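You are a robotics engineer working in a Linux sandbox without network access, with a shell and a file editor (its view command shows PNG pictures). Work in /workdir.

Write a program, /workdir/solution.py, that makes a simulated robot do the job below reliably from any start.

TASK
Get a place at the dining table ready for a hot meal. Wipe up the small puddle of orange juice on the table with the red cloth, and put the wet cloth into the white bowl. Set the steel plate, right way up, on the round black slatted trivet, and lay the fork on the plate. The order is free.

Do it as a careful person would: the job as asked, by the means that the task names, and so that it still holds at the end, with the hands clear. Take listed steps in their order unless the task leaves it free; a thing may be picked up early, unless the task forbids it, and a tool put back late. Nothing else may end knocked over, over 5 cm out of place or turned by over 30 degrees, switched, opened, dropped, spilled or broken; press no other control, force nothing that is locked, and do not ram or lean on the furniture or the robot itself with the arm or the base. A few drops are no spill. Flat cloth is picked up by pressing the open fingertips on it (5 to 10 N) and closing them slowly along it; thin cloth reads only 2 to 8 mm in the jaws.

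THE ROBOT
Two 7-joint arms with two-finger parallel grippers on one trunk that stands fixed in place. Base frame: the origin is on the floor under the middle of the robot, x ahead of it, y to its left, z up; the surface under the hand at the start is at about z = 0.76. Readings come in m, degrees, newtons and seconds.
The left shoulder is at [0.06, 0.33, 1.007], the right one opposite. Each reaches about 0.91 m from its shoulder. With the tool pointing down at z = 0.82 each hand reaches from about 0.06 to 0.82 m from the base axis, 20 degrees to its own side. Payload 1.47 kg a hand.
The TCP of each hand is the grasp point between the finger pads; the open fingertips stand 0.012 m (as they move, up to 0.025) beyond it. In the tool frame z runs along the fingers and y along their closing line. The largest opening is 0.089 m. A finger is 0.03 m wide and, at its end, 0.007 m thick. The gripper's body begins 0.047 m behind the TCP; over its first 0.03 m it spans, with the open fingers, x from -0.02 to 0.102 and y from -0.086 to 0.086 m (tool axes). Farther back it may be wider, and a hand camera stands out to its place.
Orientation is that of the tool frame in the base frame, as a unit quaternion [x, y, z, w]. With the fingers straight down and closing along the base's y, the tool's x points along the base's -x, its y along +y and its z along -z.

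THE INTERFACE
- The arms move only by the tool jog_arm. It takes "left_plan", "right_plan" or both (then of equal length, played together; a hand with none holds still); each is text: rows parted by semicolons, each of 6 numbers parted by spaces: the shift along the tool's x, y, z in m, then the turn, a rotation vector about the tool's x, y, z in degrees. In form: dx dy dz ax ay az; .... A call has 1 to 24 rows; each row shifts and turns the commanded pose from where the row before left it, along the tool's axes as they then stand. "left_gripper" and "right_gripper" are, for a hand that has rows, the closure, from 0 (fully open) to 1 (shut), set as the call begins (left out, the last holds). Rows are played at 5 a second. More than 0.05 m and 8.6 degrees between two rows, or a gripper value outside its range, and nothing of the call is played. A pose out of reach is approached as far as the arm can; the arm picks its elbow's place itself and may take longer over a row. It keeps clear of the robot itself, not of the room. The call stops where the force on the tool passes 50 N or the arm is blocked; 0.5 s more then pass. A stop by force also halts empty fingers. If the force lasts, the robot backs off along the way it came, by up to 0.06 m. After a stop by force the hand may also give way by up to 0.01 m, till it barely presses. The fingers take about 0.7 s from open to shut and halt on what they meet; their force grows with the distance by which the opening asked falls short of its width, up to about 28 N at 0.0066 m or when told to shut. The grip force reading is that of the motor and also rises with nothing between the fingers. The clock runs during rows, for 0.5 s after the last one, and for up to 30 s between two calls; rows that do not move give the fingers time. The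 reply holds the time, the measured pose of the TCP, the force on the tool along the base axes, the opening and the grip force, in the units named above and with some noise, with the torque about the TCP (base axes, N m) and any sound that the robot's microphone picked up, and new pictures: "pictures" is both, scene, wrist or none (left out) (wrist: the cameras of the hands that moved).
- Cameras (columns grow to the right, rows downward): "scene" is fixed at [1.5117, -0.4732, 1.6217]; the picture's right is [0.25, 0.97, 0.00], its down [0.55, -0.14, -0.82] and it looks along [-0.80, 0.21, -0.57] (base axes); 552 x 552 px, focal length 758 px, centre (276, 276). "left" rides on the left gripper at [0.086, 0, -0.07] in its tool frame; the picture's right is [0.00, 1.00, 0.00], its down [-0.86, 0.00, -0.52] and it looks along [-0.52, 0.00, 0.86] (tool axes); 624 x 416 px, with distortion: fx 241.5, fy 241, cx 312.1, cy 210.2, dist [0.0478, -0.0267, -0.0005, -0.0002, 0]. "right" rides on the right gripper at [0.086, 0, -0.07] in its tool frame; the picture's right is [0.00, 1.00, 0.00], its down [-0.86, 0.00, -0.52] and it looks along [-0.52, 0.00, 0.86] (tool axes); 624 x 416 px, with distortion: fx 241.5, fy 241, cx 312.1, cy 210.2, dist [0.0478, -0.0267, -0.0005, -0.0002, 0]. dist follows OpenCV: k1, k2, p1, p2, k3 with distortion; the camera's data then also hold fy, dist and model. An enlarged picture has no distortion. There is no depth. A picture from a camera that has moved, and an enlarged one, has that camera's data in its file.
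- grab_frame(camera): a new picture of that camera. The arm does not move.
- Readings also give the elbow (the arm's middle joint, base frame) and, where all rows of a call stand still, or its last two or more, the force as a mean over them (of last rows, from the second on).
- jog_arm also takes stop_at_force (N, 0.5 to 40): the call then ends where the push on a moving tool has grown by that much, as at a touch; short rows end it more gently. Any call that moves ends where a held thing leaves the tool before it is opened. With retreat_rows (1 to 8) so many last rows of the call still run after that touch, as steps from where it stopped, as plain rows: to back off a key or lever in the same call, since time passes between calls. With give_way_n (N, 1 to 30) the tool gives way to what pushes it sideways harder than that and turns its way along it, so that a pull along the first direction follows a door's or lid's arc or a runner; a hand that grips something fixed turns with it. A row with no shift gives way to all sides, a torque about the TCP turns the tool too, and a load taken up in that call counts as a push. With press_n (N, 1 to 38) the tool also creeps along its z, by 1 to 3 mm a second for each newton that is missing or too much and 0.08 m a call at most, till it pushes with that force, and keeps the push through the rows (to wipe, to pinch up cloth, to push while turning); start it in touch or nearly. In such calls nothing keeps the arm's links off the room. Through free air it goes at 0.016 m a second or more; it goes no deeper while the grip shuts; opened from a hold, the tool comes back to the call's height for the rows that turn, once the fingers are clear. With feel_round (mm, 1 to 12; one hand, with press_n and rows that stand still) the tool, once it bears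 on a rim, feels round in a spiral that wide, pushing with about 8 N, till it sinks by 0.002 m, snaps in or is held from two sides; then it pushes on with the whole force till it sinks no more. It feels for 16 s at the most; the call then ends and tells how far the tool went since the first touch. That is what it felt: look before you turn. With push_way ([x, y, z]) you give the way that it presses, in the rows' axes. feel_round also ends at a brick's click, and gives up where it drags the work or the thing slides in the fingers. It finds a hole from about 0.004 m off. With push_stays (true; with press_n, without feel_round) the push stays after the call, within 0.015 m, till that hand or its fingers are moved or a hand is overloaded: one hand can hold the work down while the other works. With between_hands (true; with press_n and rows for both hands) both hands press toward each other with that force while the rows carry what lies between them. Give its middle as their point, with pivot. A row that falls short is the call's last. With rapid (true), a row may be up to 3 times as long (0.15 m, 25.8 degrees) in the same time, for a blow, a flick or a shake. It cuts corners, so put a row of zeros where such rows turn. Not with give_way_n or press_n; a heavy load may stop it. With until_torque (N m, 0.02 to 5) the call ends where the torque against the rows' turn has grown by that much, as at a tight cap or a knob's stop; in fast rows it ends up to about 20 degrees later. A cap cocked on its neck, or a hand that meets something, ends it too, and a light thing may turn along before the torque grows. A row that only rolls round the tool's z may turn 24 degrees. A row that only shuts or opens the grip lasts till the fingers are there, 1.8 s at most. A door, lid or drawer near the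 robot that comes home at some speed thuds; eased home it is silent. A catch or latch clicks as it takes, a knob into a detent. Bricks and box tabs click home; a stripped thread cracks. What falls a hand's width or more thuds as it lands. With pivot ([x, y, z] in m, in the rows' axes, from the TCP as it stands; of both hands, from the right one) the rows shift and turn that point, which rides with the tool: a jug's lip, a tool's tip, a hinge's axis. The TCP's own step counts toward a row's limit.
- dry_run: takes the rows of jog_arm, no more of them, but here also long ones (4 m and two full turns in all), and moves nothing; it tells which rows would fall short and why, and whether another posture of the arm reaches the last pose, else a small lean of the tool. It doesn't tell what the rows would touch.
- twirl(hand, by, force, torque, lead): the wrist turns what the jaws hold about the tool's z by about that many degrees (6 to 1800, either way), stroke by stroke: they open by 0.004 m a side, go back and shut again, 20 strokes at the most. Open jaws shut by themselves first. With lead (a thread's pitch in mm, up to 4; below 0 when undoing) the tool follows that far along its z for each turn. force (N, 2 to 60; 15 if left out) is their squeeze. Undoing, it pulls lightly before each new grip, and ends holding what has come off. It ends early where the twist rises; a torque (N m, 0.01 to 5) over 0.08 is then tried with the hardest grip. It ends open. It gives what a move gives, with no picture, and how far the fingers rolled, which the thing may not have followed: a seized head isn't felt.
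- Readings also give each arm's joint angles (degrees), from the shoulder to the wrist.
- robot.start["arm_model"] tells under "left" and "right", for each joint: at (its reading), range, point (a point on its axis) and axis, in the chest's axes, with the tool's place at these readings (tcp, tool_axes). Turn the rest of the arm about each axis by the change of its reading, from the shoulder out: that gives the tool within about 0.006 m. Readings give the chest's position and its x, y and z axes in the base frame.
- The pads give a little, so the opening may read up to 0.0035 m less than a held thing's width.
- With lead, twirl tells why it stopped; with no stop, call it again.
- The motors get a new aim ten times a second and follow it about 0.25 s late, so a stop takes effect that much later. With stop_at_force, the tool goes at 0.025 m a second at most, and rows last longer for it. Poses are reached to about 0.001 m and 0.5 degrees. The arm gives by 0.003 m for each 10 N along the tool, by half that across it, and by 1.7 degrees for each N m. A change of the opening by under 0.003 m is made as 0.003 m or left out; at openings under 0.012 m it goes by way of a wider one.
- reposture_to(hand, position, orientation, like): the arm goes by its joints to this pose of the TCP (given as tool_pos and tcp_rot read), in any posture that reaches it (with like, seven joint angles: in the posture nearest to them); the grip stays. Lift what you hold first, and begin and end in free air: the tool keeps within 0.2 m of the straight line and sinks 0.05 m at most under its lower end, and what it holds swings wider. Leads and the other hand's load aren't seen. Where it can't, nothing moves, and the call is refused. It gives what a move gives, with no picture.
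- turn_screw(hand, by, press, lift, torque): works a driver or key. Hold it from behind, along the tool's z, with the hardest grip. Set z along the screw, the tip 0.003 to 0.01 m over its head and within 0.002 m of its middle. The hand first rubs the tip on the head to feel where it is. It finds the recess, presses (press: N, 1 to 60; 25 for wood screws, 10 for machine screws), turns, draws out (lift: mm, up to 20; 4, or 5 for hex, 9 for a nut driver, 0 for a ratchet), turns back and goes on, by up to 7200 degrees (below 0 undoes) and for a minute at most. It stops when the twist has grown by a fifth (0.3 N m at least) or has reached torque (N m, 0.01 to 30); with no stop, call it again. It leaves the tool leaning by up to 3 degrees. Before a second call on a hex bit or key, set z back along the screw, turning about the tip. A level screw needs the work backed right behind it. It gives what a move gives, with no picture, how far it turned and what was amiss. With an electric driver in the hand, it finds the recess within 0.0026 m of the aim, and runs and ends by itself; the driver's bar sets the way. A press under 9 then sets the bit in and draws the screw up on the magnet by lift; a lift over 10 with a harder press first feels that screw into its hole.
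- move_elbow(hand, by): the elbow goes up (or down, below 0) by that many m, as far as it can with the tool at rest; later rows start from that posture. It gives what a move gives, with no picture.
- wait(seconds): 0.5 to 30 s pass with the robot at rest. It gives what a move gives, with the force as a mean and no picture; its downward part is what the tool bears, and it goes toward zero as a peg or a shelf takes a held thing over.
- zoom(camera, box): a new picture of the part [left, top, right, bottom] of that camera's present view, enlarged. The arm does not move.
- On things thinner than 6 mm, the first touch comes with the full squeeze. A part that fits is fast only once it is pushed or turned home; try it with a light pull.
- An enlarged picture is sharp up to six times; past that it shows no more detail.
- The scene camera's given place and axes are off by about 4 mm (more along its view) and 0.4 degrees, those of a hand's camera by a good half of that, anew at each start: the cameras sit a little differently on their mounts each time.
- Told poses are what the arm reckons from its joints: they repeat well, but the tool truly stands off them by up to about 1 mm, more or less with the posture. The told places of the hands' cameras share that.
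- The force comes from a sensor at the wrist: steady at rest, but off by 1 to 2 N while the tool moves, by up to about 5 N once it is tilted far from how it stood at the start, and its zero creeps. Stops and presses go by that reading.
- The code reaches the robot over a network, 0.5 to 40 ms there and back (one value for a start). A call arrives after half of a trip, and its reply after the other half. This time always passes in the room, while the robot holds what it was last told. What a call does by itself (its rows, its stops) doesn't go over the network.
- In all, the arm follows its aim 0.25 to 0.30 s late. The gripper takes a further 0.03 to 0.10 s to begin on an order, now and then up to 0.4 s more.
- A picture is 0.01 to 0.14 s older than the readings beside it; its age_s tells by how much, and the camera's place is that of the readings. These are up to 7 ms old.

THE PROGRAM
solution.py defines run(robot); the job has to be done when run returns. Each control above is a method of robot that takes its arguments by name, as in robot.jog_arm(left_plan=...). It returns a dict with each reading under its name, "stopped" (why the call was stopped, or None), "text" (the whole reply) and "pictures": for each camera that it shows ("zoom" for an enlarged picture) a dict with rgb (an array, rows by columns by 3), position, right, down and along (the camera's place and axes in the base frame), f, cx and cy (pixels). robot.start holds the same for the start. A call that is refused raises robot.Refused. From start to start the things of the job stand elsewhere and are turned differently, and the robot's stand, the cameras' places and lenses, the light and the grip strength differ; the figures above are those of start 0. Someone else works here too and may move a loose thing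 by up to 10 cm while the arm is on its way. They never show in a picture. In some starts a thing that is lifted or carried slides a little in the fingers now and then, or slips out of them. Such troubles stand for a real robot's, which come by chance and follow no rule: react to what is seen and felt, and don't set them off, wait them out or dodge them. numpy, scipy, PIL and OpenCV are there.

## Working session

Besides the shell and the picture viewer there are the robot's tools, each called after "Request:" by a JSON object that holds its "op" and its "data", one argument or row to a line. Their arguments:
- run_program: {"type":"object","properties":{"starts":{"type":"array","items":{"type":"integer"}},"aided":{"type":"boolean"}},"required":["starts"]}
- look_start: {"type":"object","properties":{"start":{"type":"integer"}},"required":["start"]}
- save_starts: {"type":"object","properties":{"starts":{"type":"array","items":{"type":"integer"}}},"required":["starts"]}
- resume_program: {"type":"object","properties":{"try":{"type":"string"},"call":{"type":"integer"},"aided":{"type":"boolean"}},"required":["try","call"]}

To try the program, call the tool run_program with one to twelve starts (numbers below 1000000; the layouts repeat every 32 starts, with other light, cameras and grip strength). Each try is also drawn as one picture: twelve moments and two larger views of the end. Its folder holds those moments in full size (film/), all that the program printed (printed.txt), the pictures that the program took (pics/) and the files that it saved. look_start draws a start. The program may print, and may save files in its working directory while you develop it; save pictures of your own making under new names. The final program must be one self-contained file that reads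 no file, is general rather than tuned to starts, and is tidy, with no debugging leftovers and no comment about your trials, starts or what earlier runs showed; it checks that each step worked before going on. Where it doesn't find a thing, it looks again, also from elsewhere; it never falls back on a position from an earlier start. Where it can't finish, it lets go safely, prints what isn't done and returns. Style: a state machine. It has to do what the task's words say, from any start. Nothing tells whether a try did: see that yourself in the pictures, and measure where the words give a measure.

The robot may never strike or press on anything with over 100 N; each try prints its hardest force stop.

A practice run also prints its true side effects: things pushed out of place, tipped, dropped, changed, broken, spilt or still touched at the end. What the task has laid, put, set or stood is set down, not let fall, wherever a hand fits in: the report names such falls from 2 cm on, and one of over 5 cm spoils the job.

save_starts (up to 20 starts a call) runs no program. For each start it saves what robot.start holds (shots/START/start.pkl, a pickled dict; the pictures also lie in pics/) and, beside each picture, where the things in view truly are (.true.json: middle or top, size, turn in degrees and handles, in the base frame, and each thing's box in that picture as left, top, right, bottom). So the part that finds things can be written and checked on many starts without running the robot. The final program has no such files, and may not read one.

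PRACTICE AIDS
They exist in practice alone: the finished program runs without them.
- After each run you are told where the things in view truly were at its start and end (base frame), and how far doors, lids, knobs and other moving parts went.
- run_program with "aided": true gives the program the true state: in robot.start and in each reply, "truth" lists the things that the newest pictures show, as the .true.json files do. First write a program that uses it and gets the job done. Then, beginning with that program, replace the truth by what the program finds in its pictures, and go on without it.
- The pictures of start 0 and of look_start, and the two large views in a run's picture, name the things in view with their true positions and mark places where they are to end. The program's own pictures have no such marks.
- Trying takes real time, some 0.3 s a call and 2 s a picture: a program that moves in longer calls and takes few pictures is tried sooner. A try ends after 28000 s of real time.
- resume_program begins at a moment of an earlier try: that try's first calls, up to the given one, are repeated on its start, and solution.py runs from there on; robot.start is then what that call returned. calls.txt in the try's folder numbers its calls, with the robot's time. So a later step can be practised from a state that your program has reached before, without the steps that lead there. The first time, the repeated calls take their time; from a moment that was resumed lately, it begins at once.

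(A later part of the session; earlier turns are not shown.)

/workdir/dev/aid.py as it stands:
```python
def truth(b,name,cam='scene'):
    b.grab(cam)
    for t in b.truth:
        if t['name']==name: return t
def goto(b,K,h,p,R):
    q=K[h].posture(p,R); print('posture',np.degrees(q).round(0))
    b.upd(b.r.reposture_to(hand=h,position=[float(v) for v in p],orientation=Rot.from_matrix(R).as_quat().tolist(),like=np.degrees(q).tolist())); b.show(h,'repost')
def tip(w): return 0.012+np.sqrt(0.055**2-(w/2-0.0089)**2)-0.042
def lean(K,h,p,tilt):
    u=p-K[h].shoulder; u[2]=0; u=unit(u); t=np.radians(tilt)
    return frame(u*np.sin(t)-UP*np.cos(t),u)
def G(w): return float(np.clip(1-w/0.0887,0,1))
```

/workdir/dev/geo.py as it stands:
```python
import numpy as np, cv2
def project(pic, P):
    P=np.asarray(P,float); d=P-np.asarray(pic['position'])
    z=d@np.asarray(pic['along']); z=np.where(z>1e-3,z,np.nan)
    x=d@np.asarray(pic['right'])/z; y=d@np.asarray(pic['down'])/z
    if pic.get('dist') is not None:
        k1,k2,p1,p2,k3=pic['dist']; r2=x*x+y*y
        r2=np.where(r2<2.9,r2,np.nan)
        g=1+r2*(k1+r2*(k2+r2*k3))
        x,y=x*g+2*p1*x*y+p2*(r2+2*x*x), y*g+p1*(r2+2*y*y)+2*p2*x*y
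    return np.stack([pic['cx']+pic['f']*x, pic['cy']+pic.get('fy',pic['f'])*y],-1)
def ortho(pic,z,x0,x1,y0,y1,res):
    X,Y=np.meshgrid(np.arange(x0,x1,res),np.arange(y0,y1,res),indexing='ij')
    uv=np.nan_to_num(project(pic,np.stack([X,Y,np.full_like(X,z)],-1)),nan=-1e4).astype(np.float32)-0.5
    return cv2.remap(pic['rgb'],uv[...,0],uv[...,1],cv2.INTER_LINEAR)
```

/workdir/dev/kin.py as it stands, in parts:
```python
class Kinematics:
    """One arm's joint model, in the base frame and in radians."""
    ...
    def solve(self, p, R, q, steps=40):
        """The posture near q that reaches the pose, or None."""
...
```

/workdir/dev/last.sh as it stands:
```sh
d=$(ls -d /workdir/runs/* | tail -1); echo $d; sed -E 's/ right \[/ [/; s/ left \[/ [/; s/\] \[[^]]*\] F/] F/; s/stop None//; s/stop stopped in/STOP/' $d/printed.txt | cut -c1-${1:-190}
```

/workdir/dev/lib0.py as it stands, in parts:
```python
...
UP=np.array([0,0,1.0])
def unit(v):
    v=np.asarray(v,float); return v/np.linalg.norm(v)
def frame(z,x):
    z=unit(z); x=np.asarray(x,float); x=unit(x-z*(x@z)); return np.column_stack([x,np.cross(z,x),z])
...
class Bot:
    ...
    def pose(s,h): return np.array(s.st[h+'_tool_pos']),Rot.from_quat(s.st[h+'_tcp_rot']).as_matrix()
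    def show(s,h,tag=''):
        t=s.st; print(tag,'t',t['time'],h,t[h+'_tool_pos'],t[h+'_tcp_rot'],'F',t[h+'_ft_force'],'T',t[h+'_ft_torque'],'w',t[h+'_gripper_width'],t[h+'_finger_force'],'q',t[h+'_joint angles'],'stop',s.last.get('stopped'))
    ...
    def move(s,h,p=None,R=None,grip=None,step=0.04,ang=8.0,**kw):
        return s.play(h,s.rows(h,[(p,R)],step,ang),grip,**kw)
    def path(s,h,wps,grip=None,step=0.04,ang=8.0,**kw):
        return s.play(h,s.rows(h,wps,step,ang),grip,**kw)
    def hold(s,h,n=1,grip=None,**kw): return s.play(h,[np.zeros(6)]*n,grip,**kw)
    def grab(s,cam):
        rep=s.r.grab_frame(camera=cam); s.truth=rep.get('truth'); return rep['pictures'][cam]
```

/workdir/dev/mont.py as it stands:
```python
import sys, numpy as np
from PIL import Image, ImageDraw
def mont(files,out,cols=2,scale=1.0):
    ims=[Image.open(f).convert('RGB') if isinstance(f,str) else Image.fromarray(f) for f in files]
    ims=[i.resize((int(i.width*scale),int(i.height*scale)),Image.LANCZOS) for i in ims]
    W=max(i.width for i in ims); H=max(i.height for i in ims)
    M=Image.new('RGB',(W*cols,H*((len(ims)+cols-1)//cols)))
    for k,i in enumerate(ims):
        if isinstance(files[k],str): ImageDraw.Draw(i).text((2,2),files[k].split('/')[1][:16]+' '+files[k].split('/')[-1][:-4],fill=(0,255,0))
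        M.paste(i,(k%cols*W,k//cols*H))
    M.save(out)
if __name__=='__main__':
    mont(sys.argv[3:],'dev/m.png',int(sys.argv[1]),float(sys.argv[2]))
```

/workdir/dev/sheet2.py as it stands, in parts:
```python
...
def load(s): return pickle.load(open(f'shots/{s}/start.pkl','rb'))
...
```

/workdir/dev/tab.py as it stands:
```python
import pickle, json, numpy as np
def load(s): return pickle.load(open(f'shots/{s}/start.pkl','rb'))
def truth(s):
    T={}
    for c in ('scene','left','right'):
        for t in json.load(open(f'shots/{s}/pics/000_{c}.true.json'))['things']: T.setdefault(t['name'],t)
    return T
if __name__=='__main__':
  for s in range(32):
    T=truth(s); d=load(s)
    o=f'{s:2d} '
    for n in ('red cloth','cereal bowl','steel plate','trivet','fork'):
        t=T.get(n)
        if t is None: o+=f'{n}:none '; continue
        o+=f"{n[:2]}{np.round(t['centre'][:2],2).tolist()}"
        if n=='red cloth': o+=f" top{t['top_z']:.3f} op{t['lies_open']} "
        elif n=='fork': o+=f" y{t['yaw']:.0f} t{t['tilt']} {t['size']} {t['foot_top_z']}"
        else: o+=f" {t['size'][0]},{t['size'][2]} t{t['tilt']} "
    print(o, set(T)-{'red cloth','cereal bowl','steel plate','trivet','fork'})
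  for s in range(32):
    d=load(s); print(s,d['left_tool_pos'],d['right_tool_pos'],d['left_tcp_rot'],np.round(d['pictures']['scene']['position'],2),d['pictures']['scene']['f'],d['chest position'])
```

```bash
cd /workdir; P=runs/006_start1/pics; python3 dev/mont.py 3 0.85 $P/003_left.png $P/009_left.png $P/021_right.png $P/024_right.png $P/026_right.png $P/029_right.png $P/004_zoom.png $P/028_scene.png $P/029_scene.png
```

```text
(no output)
```

View /workdir/dev/m.png

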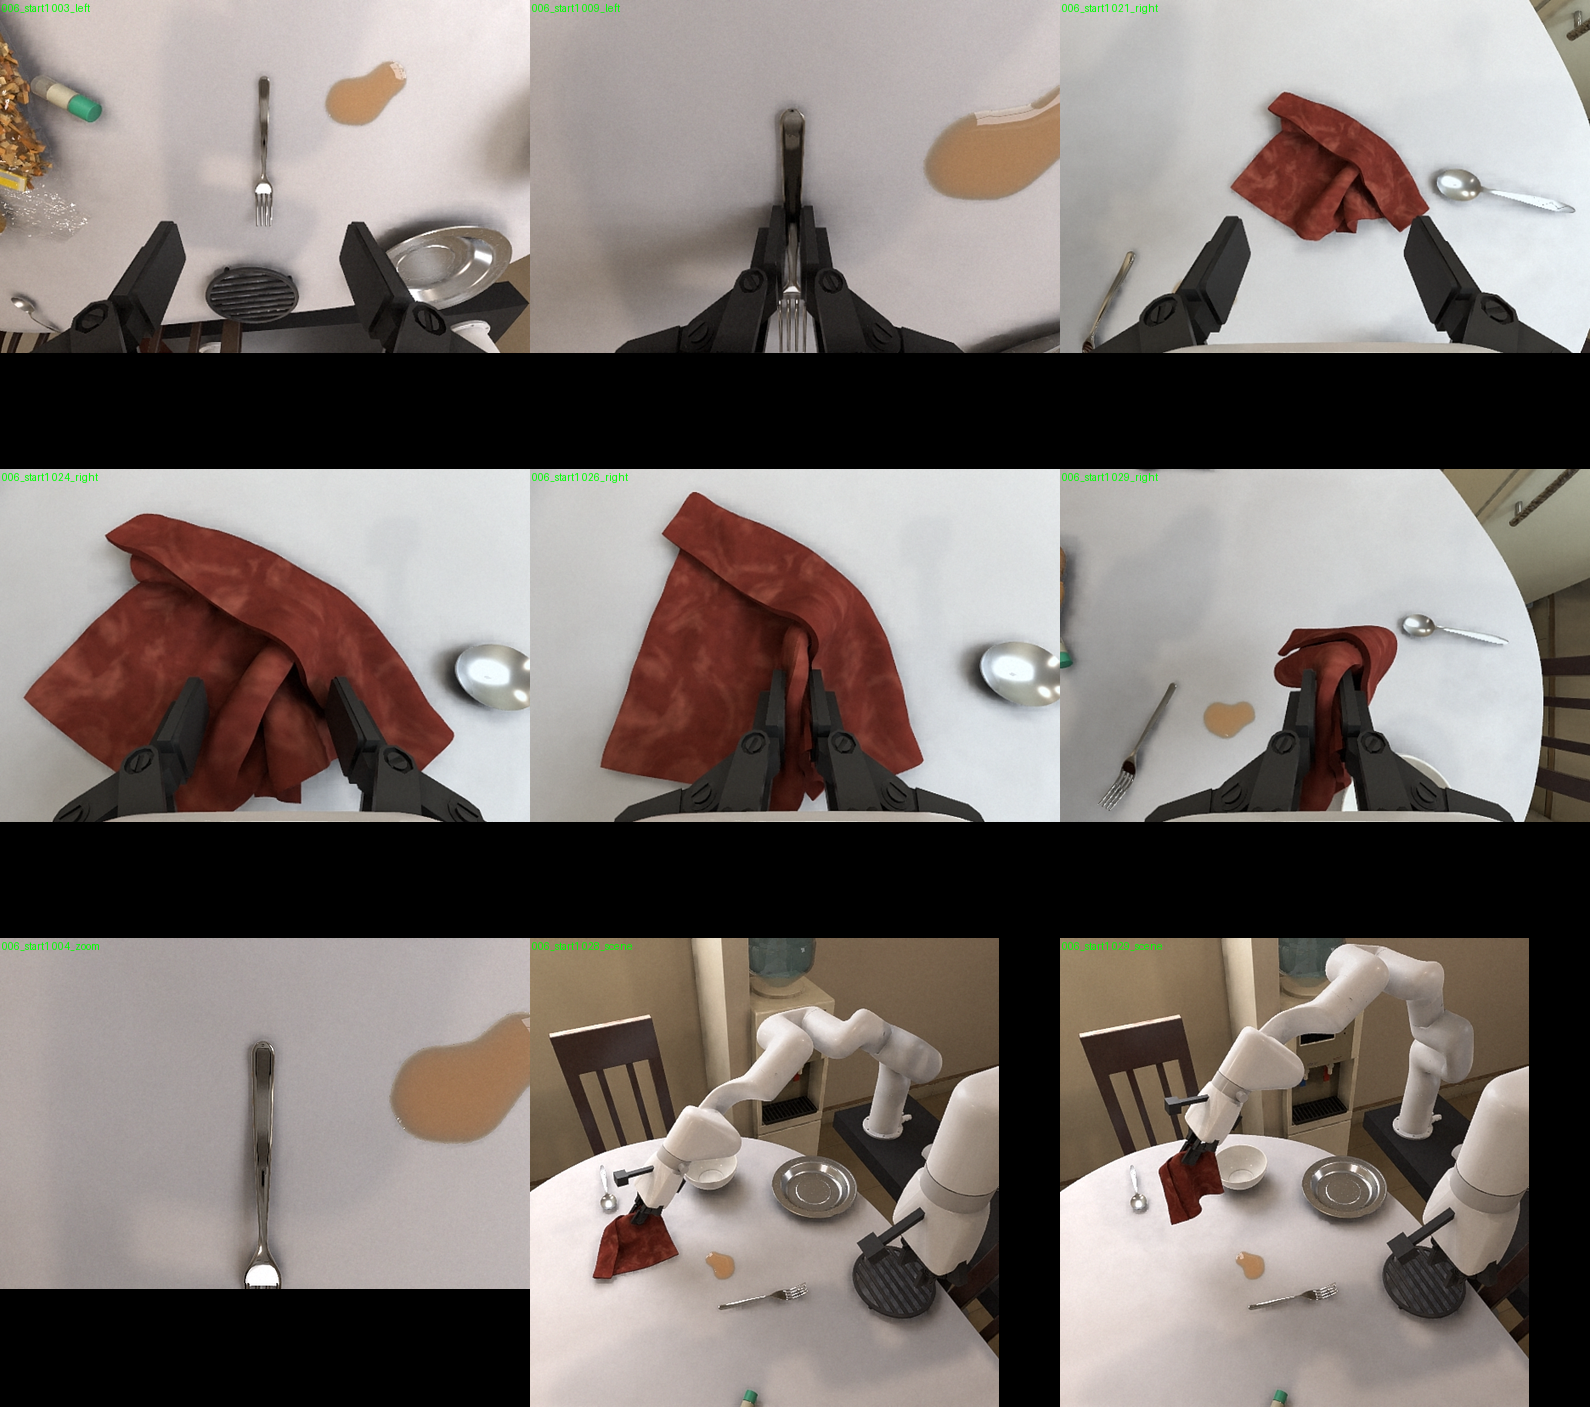

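```bash
cd /workdir; cat runs/006_start1/calls.txt | tail -4; cat dev/lib0.py dev/geo.py dev/kin.py dev/aid.py > solution.py; cat >> solution.py <<'E'
def puddle(pic):
    o=ortho(pic,0.76,0.55,0.85,-0.15,0.12,0.002).astype(float)
    m=((o[...,0]-o[...,2])/(o.sum(-1)+1)>0.09)&(o[...,1]>0.62*o[...,0])
    i,j=np.nonzero(m); 
    return (np.array([0.55+i.mean()*0.002,-0.15+j.mean()*0.002]) if m.any() else None), m.sum()*0.04
def zoomat(robot,pic,P,half=55):
    u,v=project(pic,P); return robot.zoom(camera='scene',box=[int(u-half),int(v-half),int(u+half),int(v+half)])
def run(robot):
    b=Bot(robot); S=pickle.load(open('/workdir/shots/1/start.pkl','rb')); K={h:Kinematics(S,h) for h in ('left','right')}
    h='right'; sc=b.grab('scene')
    c,a=puddle(sc); print(c,a)
    P=np.r_[c,0.76]; R=lean(K,h,P,25)
    b.move(h,np.r_[c,0.97],R); b.show(h)
    b.move(h,np.r_[c,0.82],R,step=0.02,pictures='both'); b.show(h)
    b.move(h,np.r_[c,0.78],R,step=0.005,stop_at_force=4,pictures='both'); b.show(h,'touch')
    p,_=b.pose(h); print(truth(b,'red cloth'))
    b.move(h,np.r_[c,0.97],R); b.move(h,np.r_[c+[0.0,-0.14],1.0],R); print('after dab',puddle(b.grab('scene'))); zoomat(robot,sc,P)
    b.move(h,np.r_[c,0.97],R); b.move(h,np.r_[c,0.82],R,step=0.02)
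    b.move(h,np.r_[c,0.78],R,step=0.005,stop_at_force=4); b.show(h,'touch')
    p,_=b.pose(h); p[2]-=0.0005
    for d in [(0,0.05),(0,-0.05),(0.025,-0.05),(0.025,0.05),(-0.025,0.05),(-0.025,-0.05),(0,0)]:
        b.move(h,p+np.r_[d,0],R,step=0.015); b.show(h,'wipe')
    b.grab('scene'); b.grab(h)
    b.move(h,np.r_[c,0.97],R); b.move(h,np.r_[c+[0.0,-0.14],1.0],R); print('after wipe',puddle(b.grab('scene'))); zoomat(robot,sc,P)
    print(truth(b,'red cloth'))
    c=np.array([0.65,-0.29]); R=lean(K,h,np.r_[c,1],0)
    b.move(h,np.r_[c,1.0],R,pictures='both'); b.show(h); print(truth(b,'red cloth'))
    b.move(h,np.r_[c,0.90],R,step=0.015,pictures='both')
    b.move(h,np.r_[c,0.83],R,step=0.015,pictures='both'); b.show(h)
    b.hold(h,3,grip=G(0.05)); b.move(h,np.r_[c,1.0],R,step=0.02,pictures='both'); print(truth(b,'red cloth'))
E
```

```text
22 31.6 s jog_arm
23 32.9 s jog_arm
24 34.9 s jog_arm
25 34.9 s grab_frame
```

Request:
{"op": "resume_program", "data": {
  "try": "006_start1",
  "call": 25,
  "aided": true
}}

```text
start 1: the program ran to its end; ended at 76 s after 33 calls; force stops 0; side effects: none; picture: runs/007_start1/film.png
truly, at the start (base frame, m): red cloth middle [0.908, -0.151, 0.773], its own corners [[0.857, -0.02, 0.763], [0.831, -0.169, 0.766], [0.851, -0.242, 0.783], [0.966, -0.049, 0.781]], 51% lying open; cereal bowl middle [0.65, -0.29, 0.794], turned -90.0 degrees; steel plate middle [0.405, -0.147, 0.774], turned 127.0 degrees; trivet middle [0.37, 0.17, 0.769], turned -90.0 degrees; fork middle [0.653, 0.099, 0.771], turned 170.0 degrees
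truly, at the end (base frame, m): red cloth middle [0.646, -0.3, 0.805], its own corners [[0.596, -0.249, 0.834], [0.587, -0.307, 0.823], [0.605, -0.353, 0.844], [0.633, -0.276, 0.776]], 20% lying open; cereal bowl middle [0.65, -0.29, 0.794], turned -90.0 degrees; steel plate middle [0.405, -0.147, 0.774], turned 127.0 degrees; trivet middle [0.37, 0.17, 0.769], turned -90.0 degrees; fork middle [0.653, 0.103, 0.771], turned 173.0 degrees; spoon middle [0.926, -0.375, 0.768], turned 90.0 degrees; lid middle [0.749, 0.274, 0.771], turned -44.0 degrees; toothpick tube middle [0.763, 0.289, 0.771], turned -44.0 degrees; bag of snacks middle [0.796, 0.404, 0.792]
19 23.8 q [29.7, 48.8, 1.9, 81.1, -6.2, 25.4, 8.0] stop None
wipe t 53.6 right [0.6944, -0.0477, 0.8064] [0.948, 0.233, 0.212, -0.051] F [0.9, 0.6, 2.2] T [-0.01, 0.09, -0.07] w 0.0119 23.7 q [18.8, 40.7, 5.5, 96.5, -4.8, 17.8, -1.3] stop None
wipe t 54.5 right [0.7189, -0.0496, 0.8073] [0.949, 0.232, 0.207, -0.052] F [-0.4, -0.4, 0.8] T [0.03, -0.05, -0.06] w 0.0119 23.7 q [17.4, 44.6, 6.4, 89.1, -4.2, 22.0, -2.9] stop None
wipe t 57.3 right [0.7188, 0.0521, 0.8081] [0.947, 0.234, 0.213, -0.052] F [-0.1, -0.5, 1.0] T [-0.02, -0.02, -0.08] w 0.0119 23.8 q [28.4, 53.3, 2.7, 73.2, -6.0, 28.4, 6.4] stop None
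wipe t 58.6 right [0.6687, 0.0507, 0.8075] [0.947, 0.234, 0.214, -0.053] F [0.7, 0.4, 1.2] T [0.03, 0.02, -0.08] w 0.0119 23.7 q [31.1, 44.5, 1.2, 89.2, -7.1, 21.1, 10.0] stop None
wipe t 60.5 right [0.6692, -0.0484, 0.8082] [0.949, 0.233, 0.208, -0.052] F [0.4, 0.5, 0.6] T [-0.01, -0.03, -0.08] w 0.0119 23.6 q [19.1, 36.9, 5.8, 102.6, -5.1, 16.1, -0.1] stop None
wipe t 61.9 right [0.6944, 0.0012, 0.8065] [0.949, 0.233, 0.207, -0.051] F [-0.3, -0.6, 1.6] T [0.02, 0.02, -0.06] w 0.0119 23.0 q [24.2, 44.5, 3.9, 89.1, -5.9, 22.0, 3.7] stop None
after wipe (array([0.620656, 0.074112]), np.float64(5.0))
{'name': 'red cloth', 'centre': [0.704, -0.132, 0.934], 'corners': [[0.774, -0.099, 0.906], [0.699, -0.061, 0.86], [0.614, -0.154, 0.885], [0.705, -0.23, 0.906]], 'top_z': 1.016, 'own_corners': [[0.614, -0.154, 0.885], [0.649, -0.165, 0.986], [0.705, -0.23, 0.906], [0.682, -0.096, 0.868]], 'lies_open': 0.2}
 t 67.4 right [0.6496, -0.2899, 1.0002] [0.999, 0.039, -0.004, 0.0] F [0.0, 0.1, -0.7] T [0.05, -0.01, 0.11] w 0.0122 24.3 q [4.7, 23.6, -1.0, 80.3, 0.4, 76.5, -0.8] stop None
{'name': 'red cloth', 'centre': [0.642, -0.291, 0.932], 'corners': [[0.714, -0.288, 0.886], [0.651, -0.234, 0.845], [0.536, -0.261, 0.916], [0.609, -0.388, 0.91]], 'top_z': 1.029, 'own_corners': [[0.536, -0.261, 0.916], [0.594, -0.305, 1.005], [0.609, -0.388, 0.91], [0.628, -0.264, 0.857]], 'lies_open': 0.2}
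 t 71.7 right [0.6499, -0.2893, 0.8307] [0.999, 0.033, 0.001, -0.003] F [0.0, 0.3, 0.4] T [-0.01, -0.01, 0.1] w 0.0119 23.4 q [4.4, 31.5, -0.7, 96.9, 0.9, 51.4, -0.5] stop None
{'name': 'red cloth', 'centre': [0.646, -0.3, 0.805], 'corners': [[0.706, -0.28, 0.795], [0.614, -0.231, 0.835], [0.601, -0.346, 0.837], [0.687, -0.344, 0.824]], 'top_z': 0.855, 'own_corners': [[0.596, -0.249, 0.834], [0.587, -0.307, 0.823], [0.605, -0.353, 0.844], [0.633, -0.276, 0.776]], 'lies_open': 0.2}
```

```bash
cd /workdir; d=$(ls -d runs/* | tail -1); sh dev/last.sh 130 | head -16;  ls $d/pics/*.png | xargs -n1 basename | xargs
```

```text
/workdir/runs/007_start1
[0.69374973 0.00128128] 37.4
 t 37.3 [0.6948, 0.0011, 0.9708] F [0.3, -0.1, -0.5] T [0.02, 0.02, -0.07] w 0.0119 23.3 q [24.6, 31.3, 3.8, 82.9, -2.8, 40.4, 1.6
 t 39.4 [0.6941, 0.0019, 0.8206] F [-0.4, 0.5, -0.1] T [-0.02, -0.05, -0.11] w 0.0119 23.5 q [25.3, 42.8, 2.7, 89.7, -4.3, 22.5, 2
touch t 41.2 [0.6939, 0.0016, 0.8045] F [0.2, -0.1, 2.6] T [0.07, -0.05, -0.07] w 0.0119 23.7 q [25.4, 44.4, 2.6, 90.0, -4.3, 20.4
{'name': 'red cloth', 'centre': [0.704, 0.001, 0.778], 'corners': [[0.783, -0.02, 0.771], [0.745, 0.078, 0.769], [0.632, 0.03, 0.7
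after dab (array([0.62972857, 0.05844286]), np.float64(5.6000000000000005))
touch t 50.3 [0.6942, 0.0013, 0.8082] F [0.5, -0.1, 2.6] T [0.01, -0.01, -0.07] w 0.0119 23.8 q [24.6, 44.3, 3.5, 89.4, -5.4, 21.7
wipe t 51.6 [0.6937, 0.0509, 0.8072] F [-0.3, -1.4, 2.9] T [0.04, 0.0, -0.05] w 0.0119 23.8 q [29.7, 48.8, 1.9, 81.1, -6.2, 25.4, 
wipe t 53.6 [0.6944, -0.0477, 0.8064] F [0.9, 0.6, 2.2] T [-0.01, 0.09, -0.07] w 0.0119 23.7 q [18.8, 40.7, 5.5, 96.5, -4.8, 17.8,
wipe t 54.5 [0.7189, -0.0496, 0.8073] F [-0.4, -0.4, 0.8] T [0.03, -0.05, -0.06] w 0.0119 23.7 q [17.4, 44.6, 6.4, 89.1, -4.2, 22.
wipe t 57.3 [0.7188, 0.0521, 0.8081] F [-0.1, -0.5, 1.0] T [-0.02, -0.02, -0.08] w 0.0119 23.8 q [28.4, 53.3, 2.7, 73.2, -6.0, 28.
wipe t 58.6 [0.6687, 0.0507, 0.8075] F [0.7, 0.4, 1.2] T [0.03, 0.02, -0.08] w 0.0119 23.7 q [31.1, 44.5, 1.2, 89.2, -7.1, 21.1, 1
wipe t 60.5 [0.6692, -0.0484, 0.8082] F [0.4, 0.5, 0.6] T [-0.01, -0.03, -0.08] w 0.0119 23.6 q [19.1, 36.9, 5.8, 102.6, -5.1, 16.
wipe t 61.9 [0.6944, 0.0012, 0.8065] F [-0.3, -0.6, 1.6] T [0.02, 0.02, -0.06] w 0.0119 23.0 q [24.2, 44.5, 3.9, 89.1, -5.9, 22.0,
after wipe (array([0.620656, 0.074112]), np.float64(5.0))
032_scene.png 033_scene.png 035_right.png 035_scene.png 036_right.png 036_scene.png 037_scene.png 040_scene.png 041_zoom.png 054_scene.png 055_right.png 058_scene.png 059_zoom.png 060_scene.png 061_right.png 061_scene.png 062_scene.png 063_right.png 063_scene.png 064_right.png 064_scene.png 066_right.png 066_scene.png 067_scene.png
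```

```bash
cd /workdir; P=runs/007_start1/pics; python3 dev/mont.py 3 0.75 $P/036_scene.png $P/041_zoom.png $P/059_zoom.png $P/061_scene.png $P/064_scene.png $P/066_scene.png $P/036_right.png $P/061_right.png $P/066_right.png
```

```text
(no output)
```

View /workdir/dev/m.png

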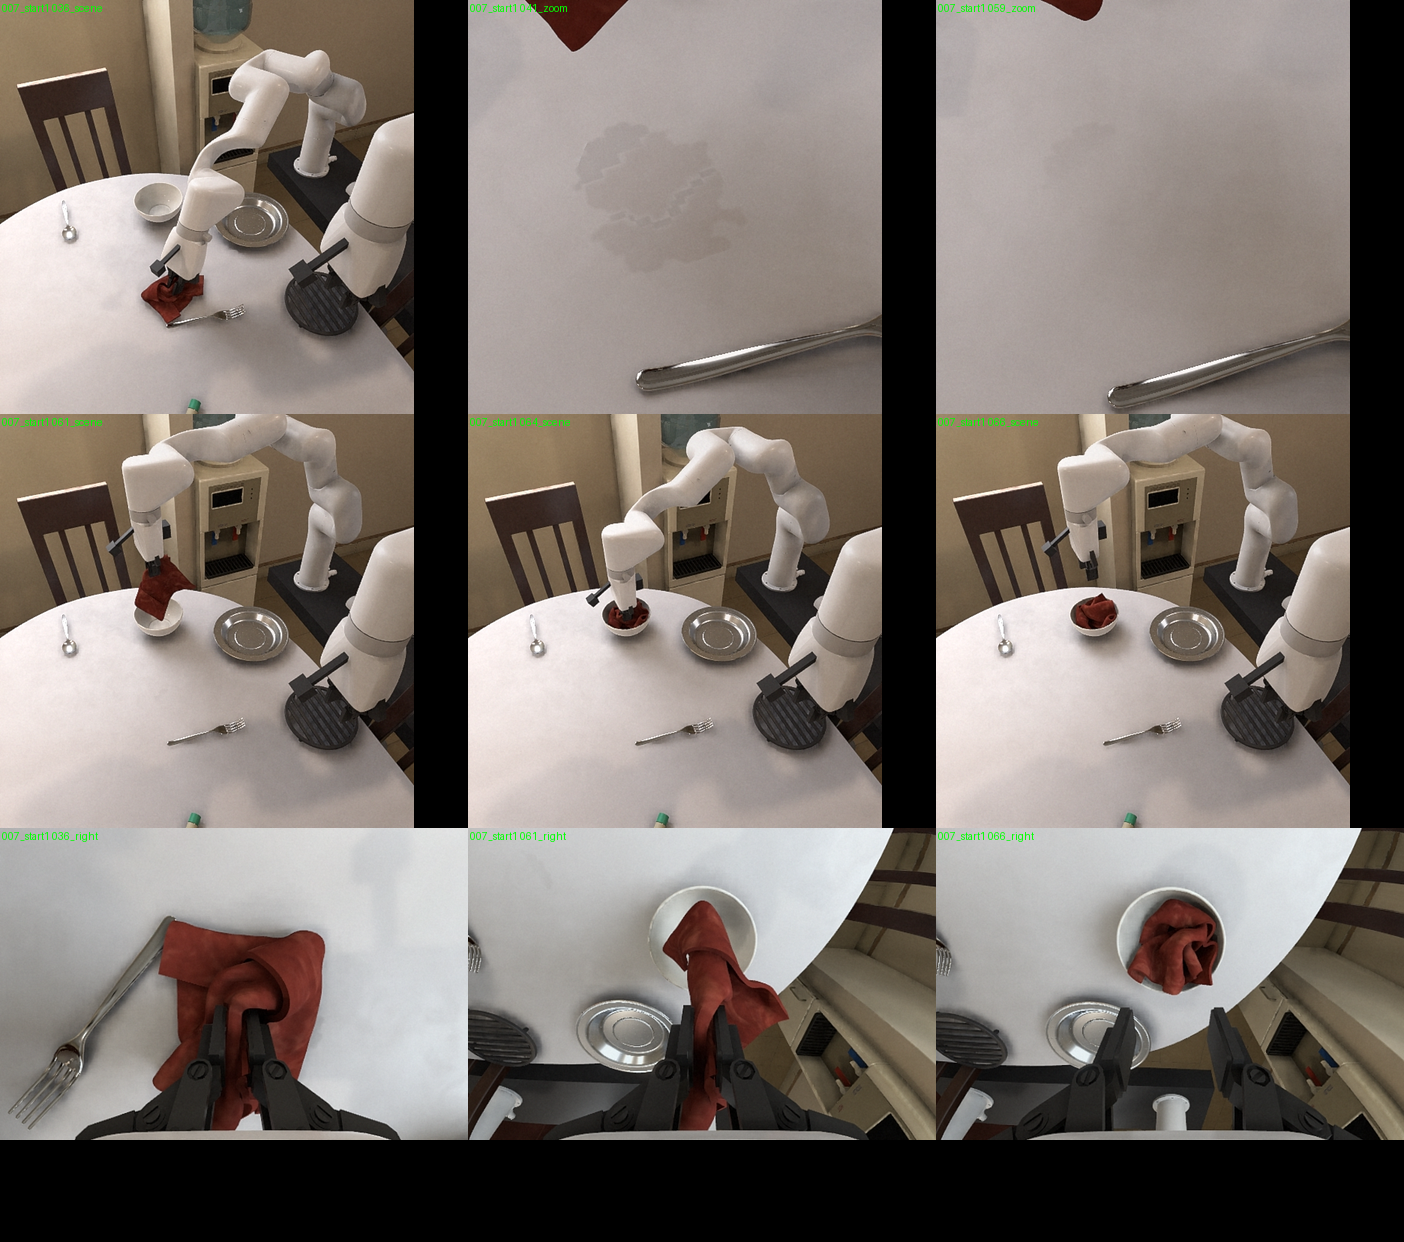

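```bash
cd /workdir; python3 - <<'E'
import sys; sys.path.insert(0,'dev')
from tab import *; from geo import *
from mont import mont
np.set_printoptions(precision=3,suppress=True)
def tri(obs):
    A=np.zeros((3,3)); b=np.zeros(3)
    for s,u,v in obs:
        p=load(s)['pictures']['scene']; d=p['along']+p['right']*(u-p['cx'])/p['f']+p['down']*(v-p['cy'])/p['f']; d/=np.linalg.norm(d)
        M=np.eye(3)-np.outer(d,d); A+=M; b+=M@p['position']
    return np.linalg.solve(A,b)
print('right chair',tri([(1,23,110),(2,90,75),(3,84,38),(8,88,96)]),tri([(1,141,92),(2,202,73),(3,206,30),(8,199,95)]))
ims=[]
for s in (12,24,13):
    p=load(s)['pictures']['scene']; im=p['rgb'].copy()
    for x,z,c in ((0.2,1.0,(0,255,0)),(0.2,0.9,(255,255,0))):
        for y in np.arange(0.1,0.61,0.1):
            uv=project(p,[x,y,z]); 
            if np.isfinite(uv).all(): cv2.circle(im,tuple(int(a) for a in uv),2,c,-1)
    ims.append((255*(im/255.)**0.6).astype(np.uint8))
mont(ims,'dev/m.png',3,1)
E
```

```text
right chair [ 0.956 -0.779  1.03 ] [ 0.662 -0.824  1.01 ]
```

View /workdir/dev/m.png

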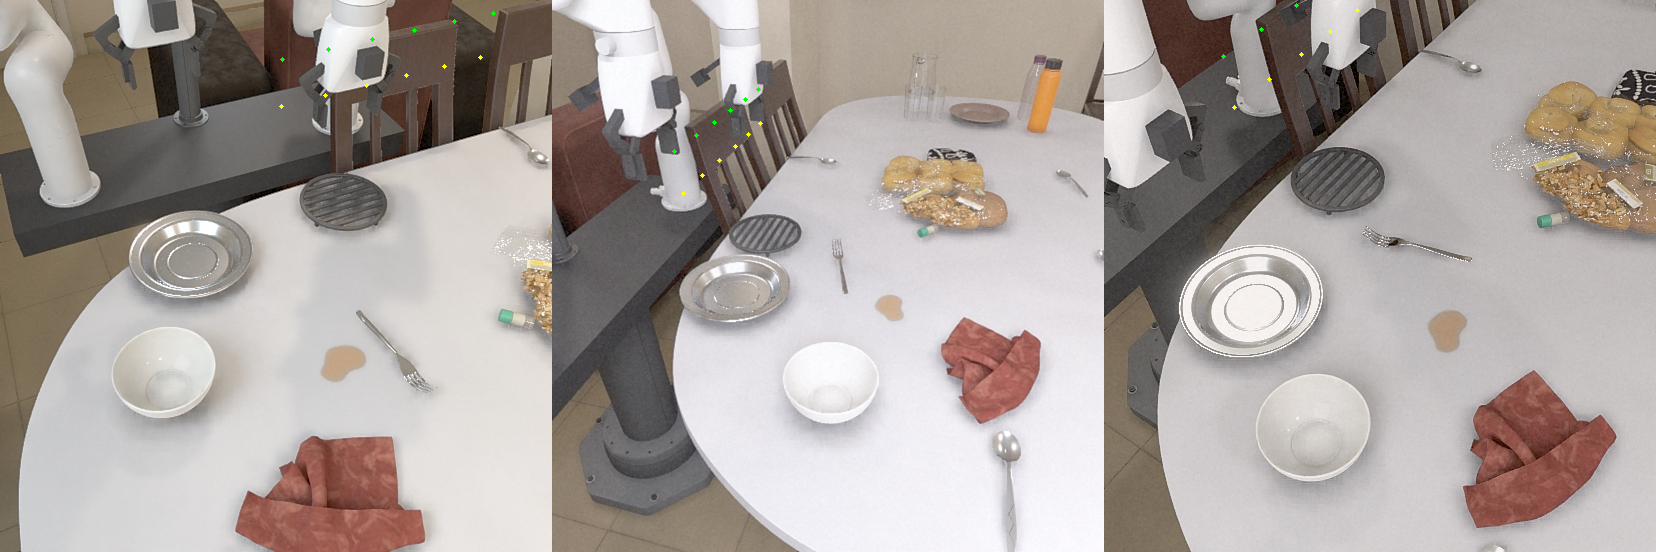

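```bash
cd /workdir; cat dev/lib0.py dev/geo.py dev/kin.py dev/aid.py > solution.py; cat >> solution.py <<'E'
def run(robot):
    b=Bot(robot); K={h:Kinematics(robot.start,h) for h in ('left','right')}
    goto(b,K,'left',np.array([0.6,0.30,1.15]),frame(-UP,[1,0,0])); b.grab('left')
    goto(b,K,'left',np.array([0.62,0.14,0.86]),frame(-UP,[1,0,0])); b.show('left')
    z=unit([-0.1,0.9,-0.45]); 
    goto(b,K,'right',np.array([0.30,-0.12,0.98]),frame(unit([-0.3,0.9,0.1]),UP)); b.grab('right')
    goto(b,K,'left',np.array([0.75,0.14,0.90]),frame(-UP,[1,0,0])); b.show('left'); b.grab('right');
    robot.zoom(camera='right',box=[212,0,452,160])
    b.grab('scene')
E
```

```text
(no output)
```

Request:
{"op": "run_program", "data": {
  "starts": [12],
  "aided": true
}}

```text
start 12: the program crashed; ended at 8 s after 5 calls; force stops 0; side effects: none; picture: runs/008_start12/film.png
truly, at the start (base frame, m): red cloth middle [0.908, -0.151, 0.773], its own corners [[0.857, -0.02, 0.763], [0.831, -0.169, 0.766], [0.851, -0.242, 0.783], [0.966, -0.049, 0.781]], 51% lying open; cereal bowl middle [0.65, -0.29, 0.794], turned -90.0 degrees; steel plate middle [0.396, -0.166, 0.774], turned 10.0 degrees; trivet middle [0.37, 0.17, 0.769], turned -90.0 degrees; fork middle [0.726, 0.062, 0.771], turned 4.0 degrees; lid middle [0.749, 0.274, 0.771], turned -44.0 degrees
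truly, at the end (base frame, m): red cloth middle [0.908, -0.151, 0.773], its own corners [[0.857, -0.02, 0.763], [0.831, -0.169, 0.766], [0.851, -0.242, 0.783], [0.966, -0.049, 0.781]], 51% lying open; cereal bowl middle [0.65, -0.29, 0.794], turned -90.0 degrees; steel plate middle [0.396, -0.166, 0.774], turned 10.0 degrees; trivet middle [0.37, 0.17, 0.769], turned -90.0 degrees; fork middle [0.726, 0.062, 0.771], turned 4.0 degrees; lid middle [0.749, 0.274, 0.771], turned -44.0 degrees; toothpick tube middle [0.763, 0.289, 0.771], turned -44.0 degrees; bag of snacks middle [0.796, 0.404, 0.792]
posture [ 3. 17.  0. 65. -0. 98.  3.]
repost t 3.7 left [0.5996, 0.3001, 1.1499] [1.0, -0.002, 0.001, 0.003] F [0.0, 0.2, 0.3] T [-0.03, 0.0, 0.0] w 0.0889 0.1 q [4.0, 17.0, -1.3, 64.9, 0.6, 98.0, 2.7] stop None
posture [19. 29. -0. 95. -0. 55. 19.]
repost t 5.5 left [0.6199, 0.14, 0.8598] [1.0, -0.002, -0.002, 0.001] F [-0.5, 0.1, 0.7] T [-0.03, -0.08, 0.01] w 0.0889 0.1 q [18.5, 29.4, 0.3, 95.0, 0.0, 55.7, 18.5] stop None
 t 5.5 left [0.6199, 0.14, 0.8598] [1.0, -0.002, -0.002, 0.001] F [-0.5, 0.1, 0.7] T [-0.03, -0.08, 0.01] w 0.0889 0.1 q [18.5, 29.4, 0.3, 95.0, 0.0, 55.7, 18.5] stop None
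posture [  10.    4.  -18.  150.   69.  108. -156.]
repost t 7.8 right [0.3007, -0.1203, 0.98] [-0.39, -0.543, -0.434, 0.604] F [0.0, -5.3, -1.5] T [0.12, 0.08, -0.25] w 0.0889 0.0 q [16.6, 4.6, -24.5, 149.6, 69.2, 108.5, -156.1] stop None
AttributeError: 'NoneType' object has no attribute 'degrees'

The above exception was the direct cause of the following exception:

Traceback (most recent call last):
  File "solution.py", line 134, in run
    goto(b,K,'left',np.array([0.75,0.14,0.90]),frame(-UP,[1,0,0])); b.show('left'); b.grab('right');
    ~~~~^^^^^^^^^^^^^^^^^^^^^^^^^^^^^^^^^^^^^^^^^^^^^^^^^^^^^^^^^^
  File "solution.py", line 121, in goto
    q=K[h].posture(p,R); print('posture',np.degrees(q).round(0))
                                         ~~~~~~~~~~^^^
TypeError: loop of ufunc does not support argument 0 of type NoneType which has no callable degrees method
```

```bash
cd /workdir; d=$(ls -d runs/* | tail -1); python3 dev/mont.py 2 1 $(ls $d/pics/*.png | tail -n +4 | sed -n '1p;3p;4p;5p')
```

```text
(no output)
```

View /workdir/dev/m.png

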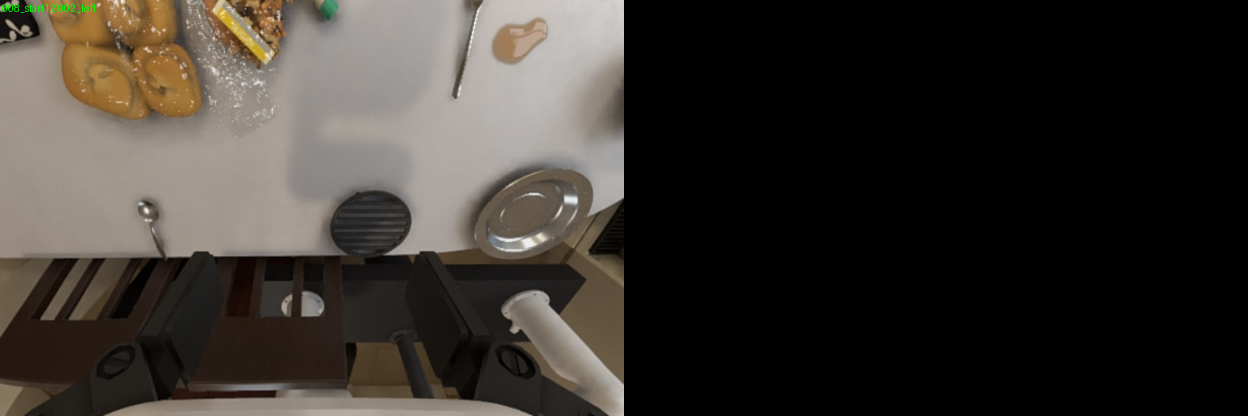

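```bash
cd /workdir; cat >> dev/geo.py <<'E'
def loadpic(path):
    import json
    from PIL import Image
    p=json.load(open(path[:-4]+'.json')); p={k:(np.array(v) if isinstance(v,list) else v) for k,v in p.items()}
    p['rgb']=np.array(Image.open(path).convert('RGB')); return p
E
python3 - <<'E'
import sys; sys.path.insert(0,'dev')
from tab import *; from geo import *
from mont import mont
import glob
ims=[]
P=[loadpic(glob.glob('runs/008_start12/pics/00[3-9]_right.png')[0]),loadpic('runs/008_start12/pics/002_left.png')]
for p in P:
    im=(255*(p['rgb']/255.)**0.6).astype(np.uint8)
    im=cv2.resize(im,None,fx=1.3,fy=1.3)
    for x in (0.15,0.2,0.25):
      for z,c in ((1.0,(0,255,0)),(1.05,(255,255,0)),(0.95,(0,255,255))):
        uv=project(p,[x,0.2,z])*1.3
        if np.isfinite(uv).all(): cv2.circle(im,tuple(int(a) for a in uv),2,c,-1)
    ims.append(im)
mont(ims,'dev/m.png',2,1)
E
```

```text
(no output)
```

View /workdir/dev/m.png

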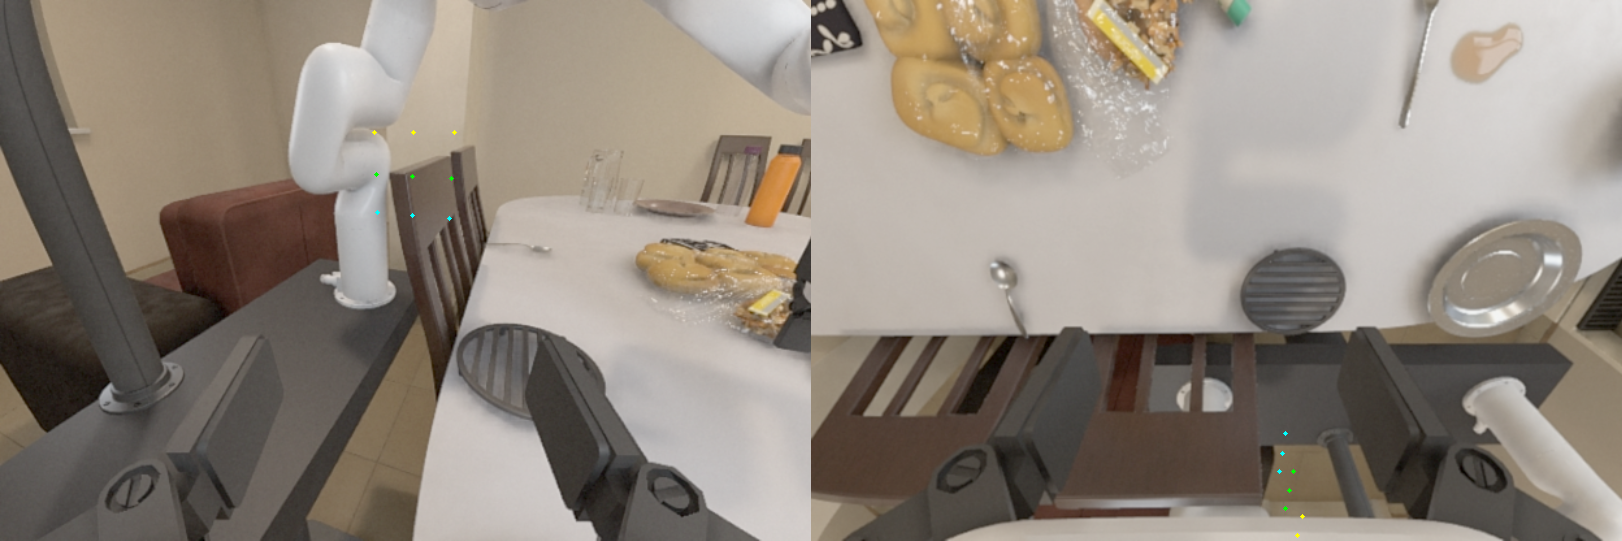

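Request:
{"op": "save_starts", "data": {
  "starts": [100,101,102,103,104,105,106,107,108,109,110,111,112,113,114,115,116,117,118,119]
}}

```text
shots/100: start.pkl, pics/000_scene.true.json, pics/000_right.true.json, pics/000_left.true.json
shots/101: start.pkl, pics/000_scene.true.json, pics/000_right.true.json, pics/000_left.true.json
shots/102: start.pkl, pics/000_scene.true.json, pics/000_right.true.json, pics/000_left.true.json
shots/103: start.pkl, pics/000_scene.true.json, pics/000_right.true.json, pics/000_left.true.json
shots/104: start.pkl, pics/000_scene.true.json, pics/000_right.true.json, pics/000_left.true.json
shots/105: start.pkl, pics/000_scene.true.json, pics/000_right.true.json, pics/000_left.true.json
shots/106: start.pkl, pics/000_scene.true.json, pics/000_right.true.json, pics/000_left.true.json
shots/107: start.pkl, pics/000_scene.true.json, pics/000_right.true.json, pics/000_left.true.json
shots/108: start.pkl, pics/000_scene.true.json, pics/000_right.true.json, pics/000_left.true.json
shots/109: start.pkl, pics/000_scene.true.json, pics/000_right.true.json, pics/000_left.true.json
shots/110: start.pkl, pics/000_scene.true.json, pics/000_right.true.json, pics/000_left.true.json
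shots/111: start.pkl, pics/000_scene.true.json, pics/000_right.true.json, pics/000_left.true.json
shots/112: start.pkl, pics/000_scene.true.json, pics/000_right.true.json, pics/000_left.true.json
shots/113: start.pkl, pics/000_scene.true.json, pics/000_right.true.json, pics/000_left.true.json
shots/114: start.pkl, pics/000_scene.true.json, pics/000_right.true.json, pics/000_left.true.json
shots/115: start.pkl, pics/000_scene.true.json, pics/000_right.true.json, pics/000_left.true.json
shots/116: start.pkl, pics/000_scene.true.json, pics/000_right.true.json, pics/000_left.true.json
shots/117: start.pkl, pics/000_scene.true.json, pics/000_right.true.json, pics/000_left.true.json
shots/118: start.pkl, pics/000_scene.true.json, pics/000_right.true.json, pics/000_left.true.json
shots/119: start.pkl, pics/000_scene.true.json, pics/000_right.true.json, pics/000_left.true.json
```

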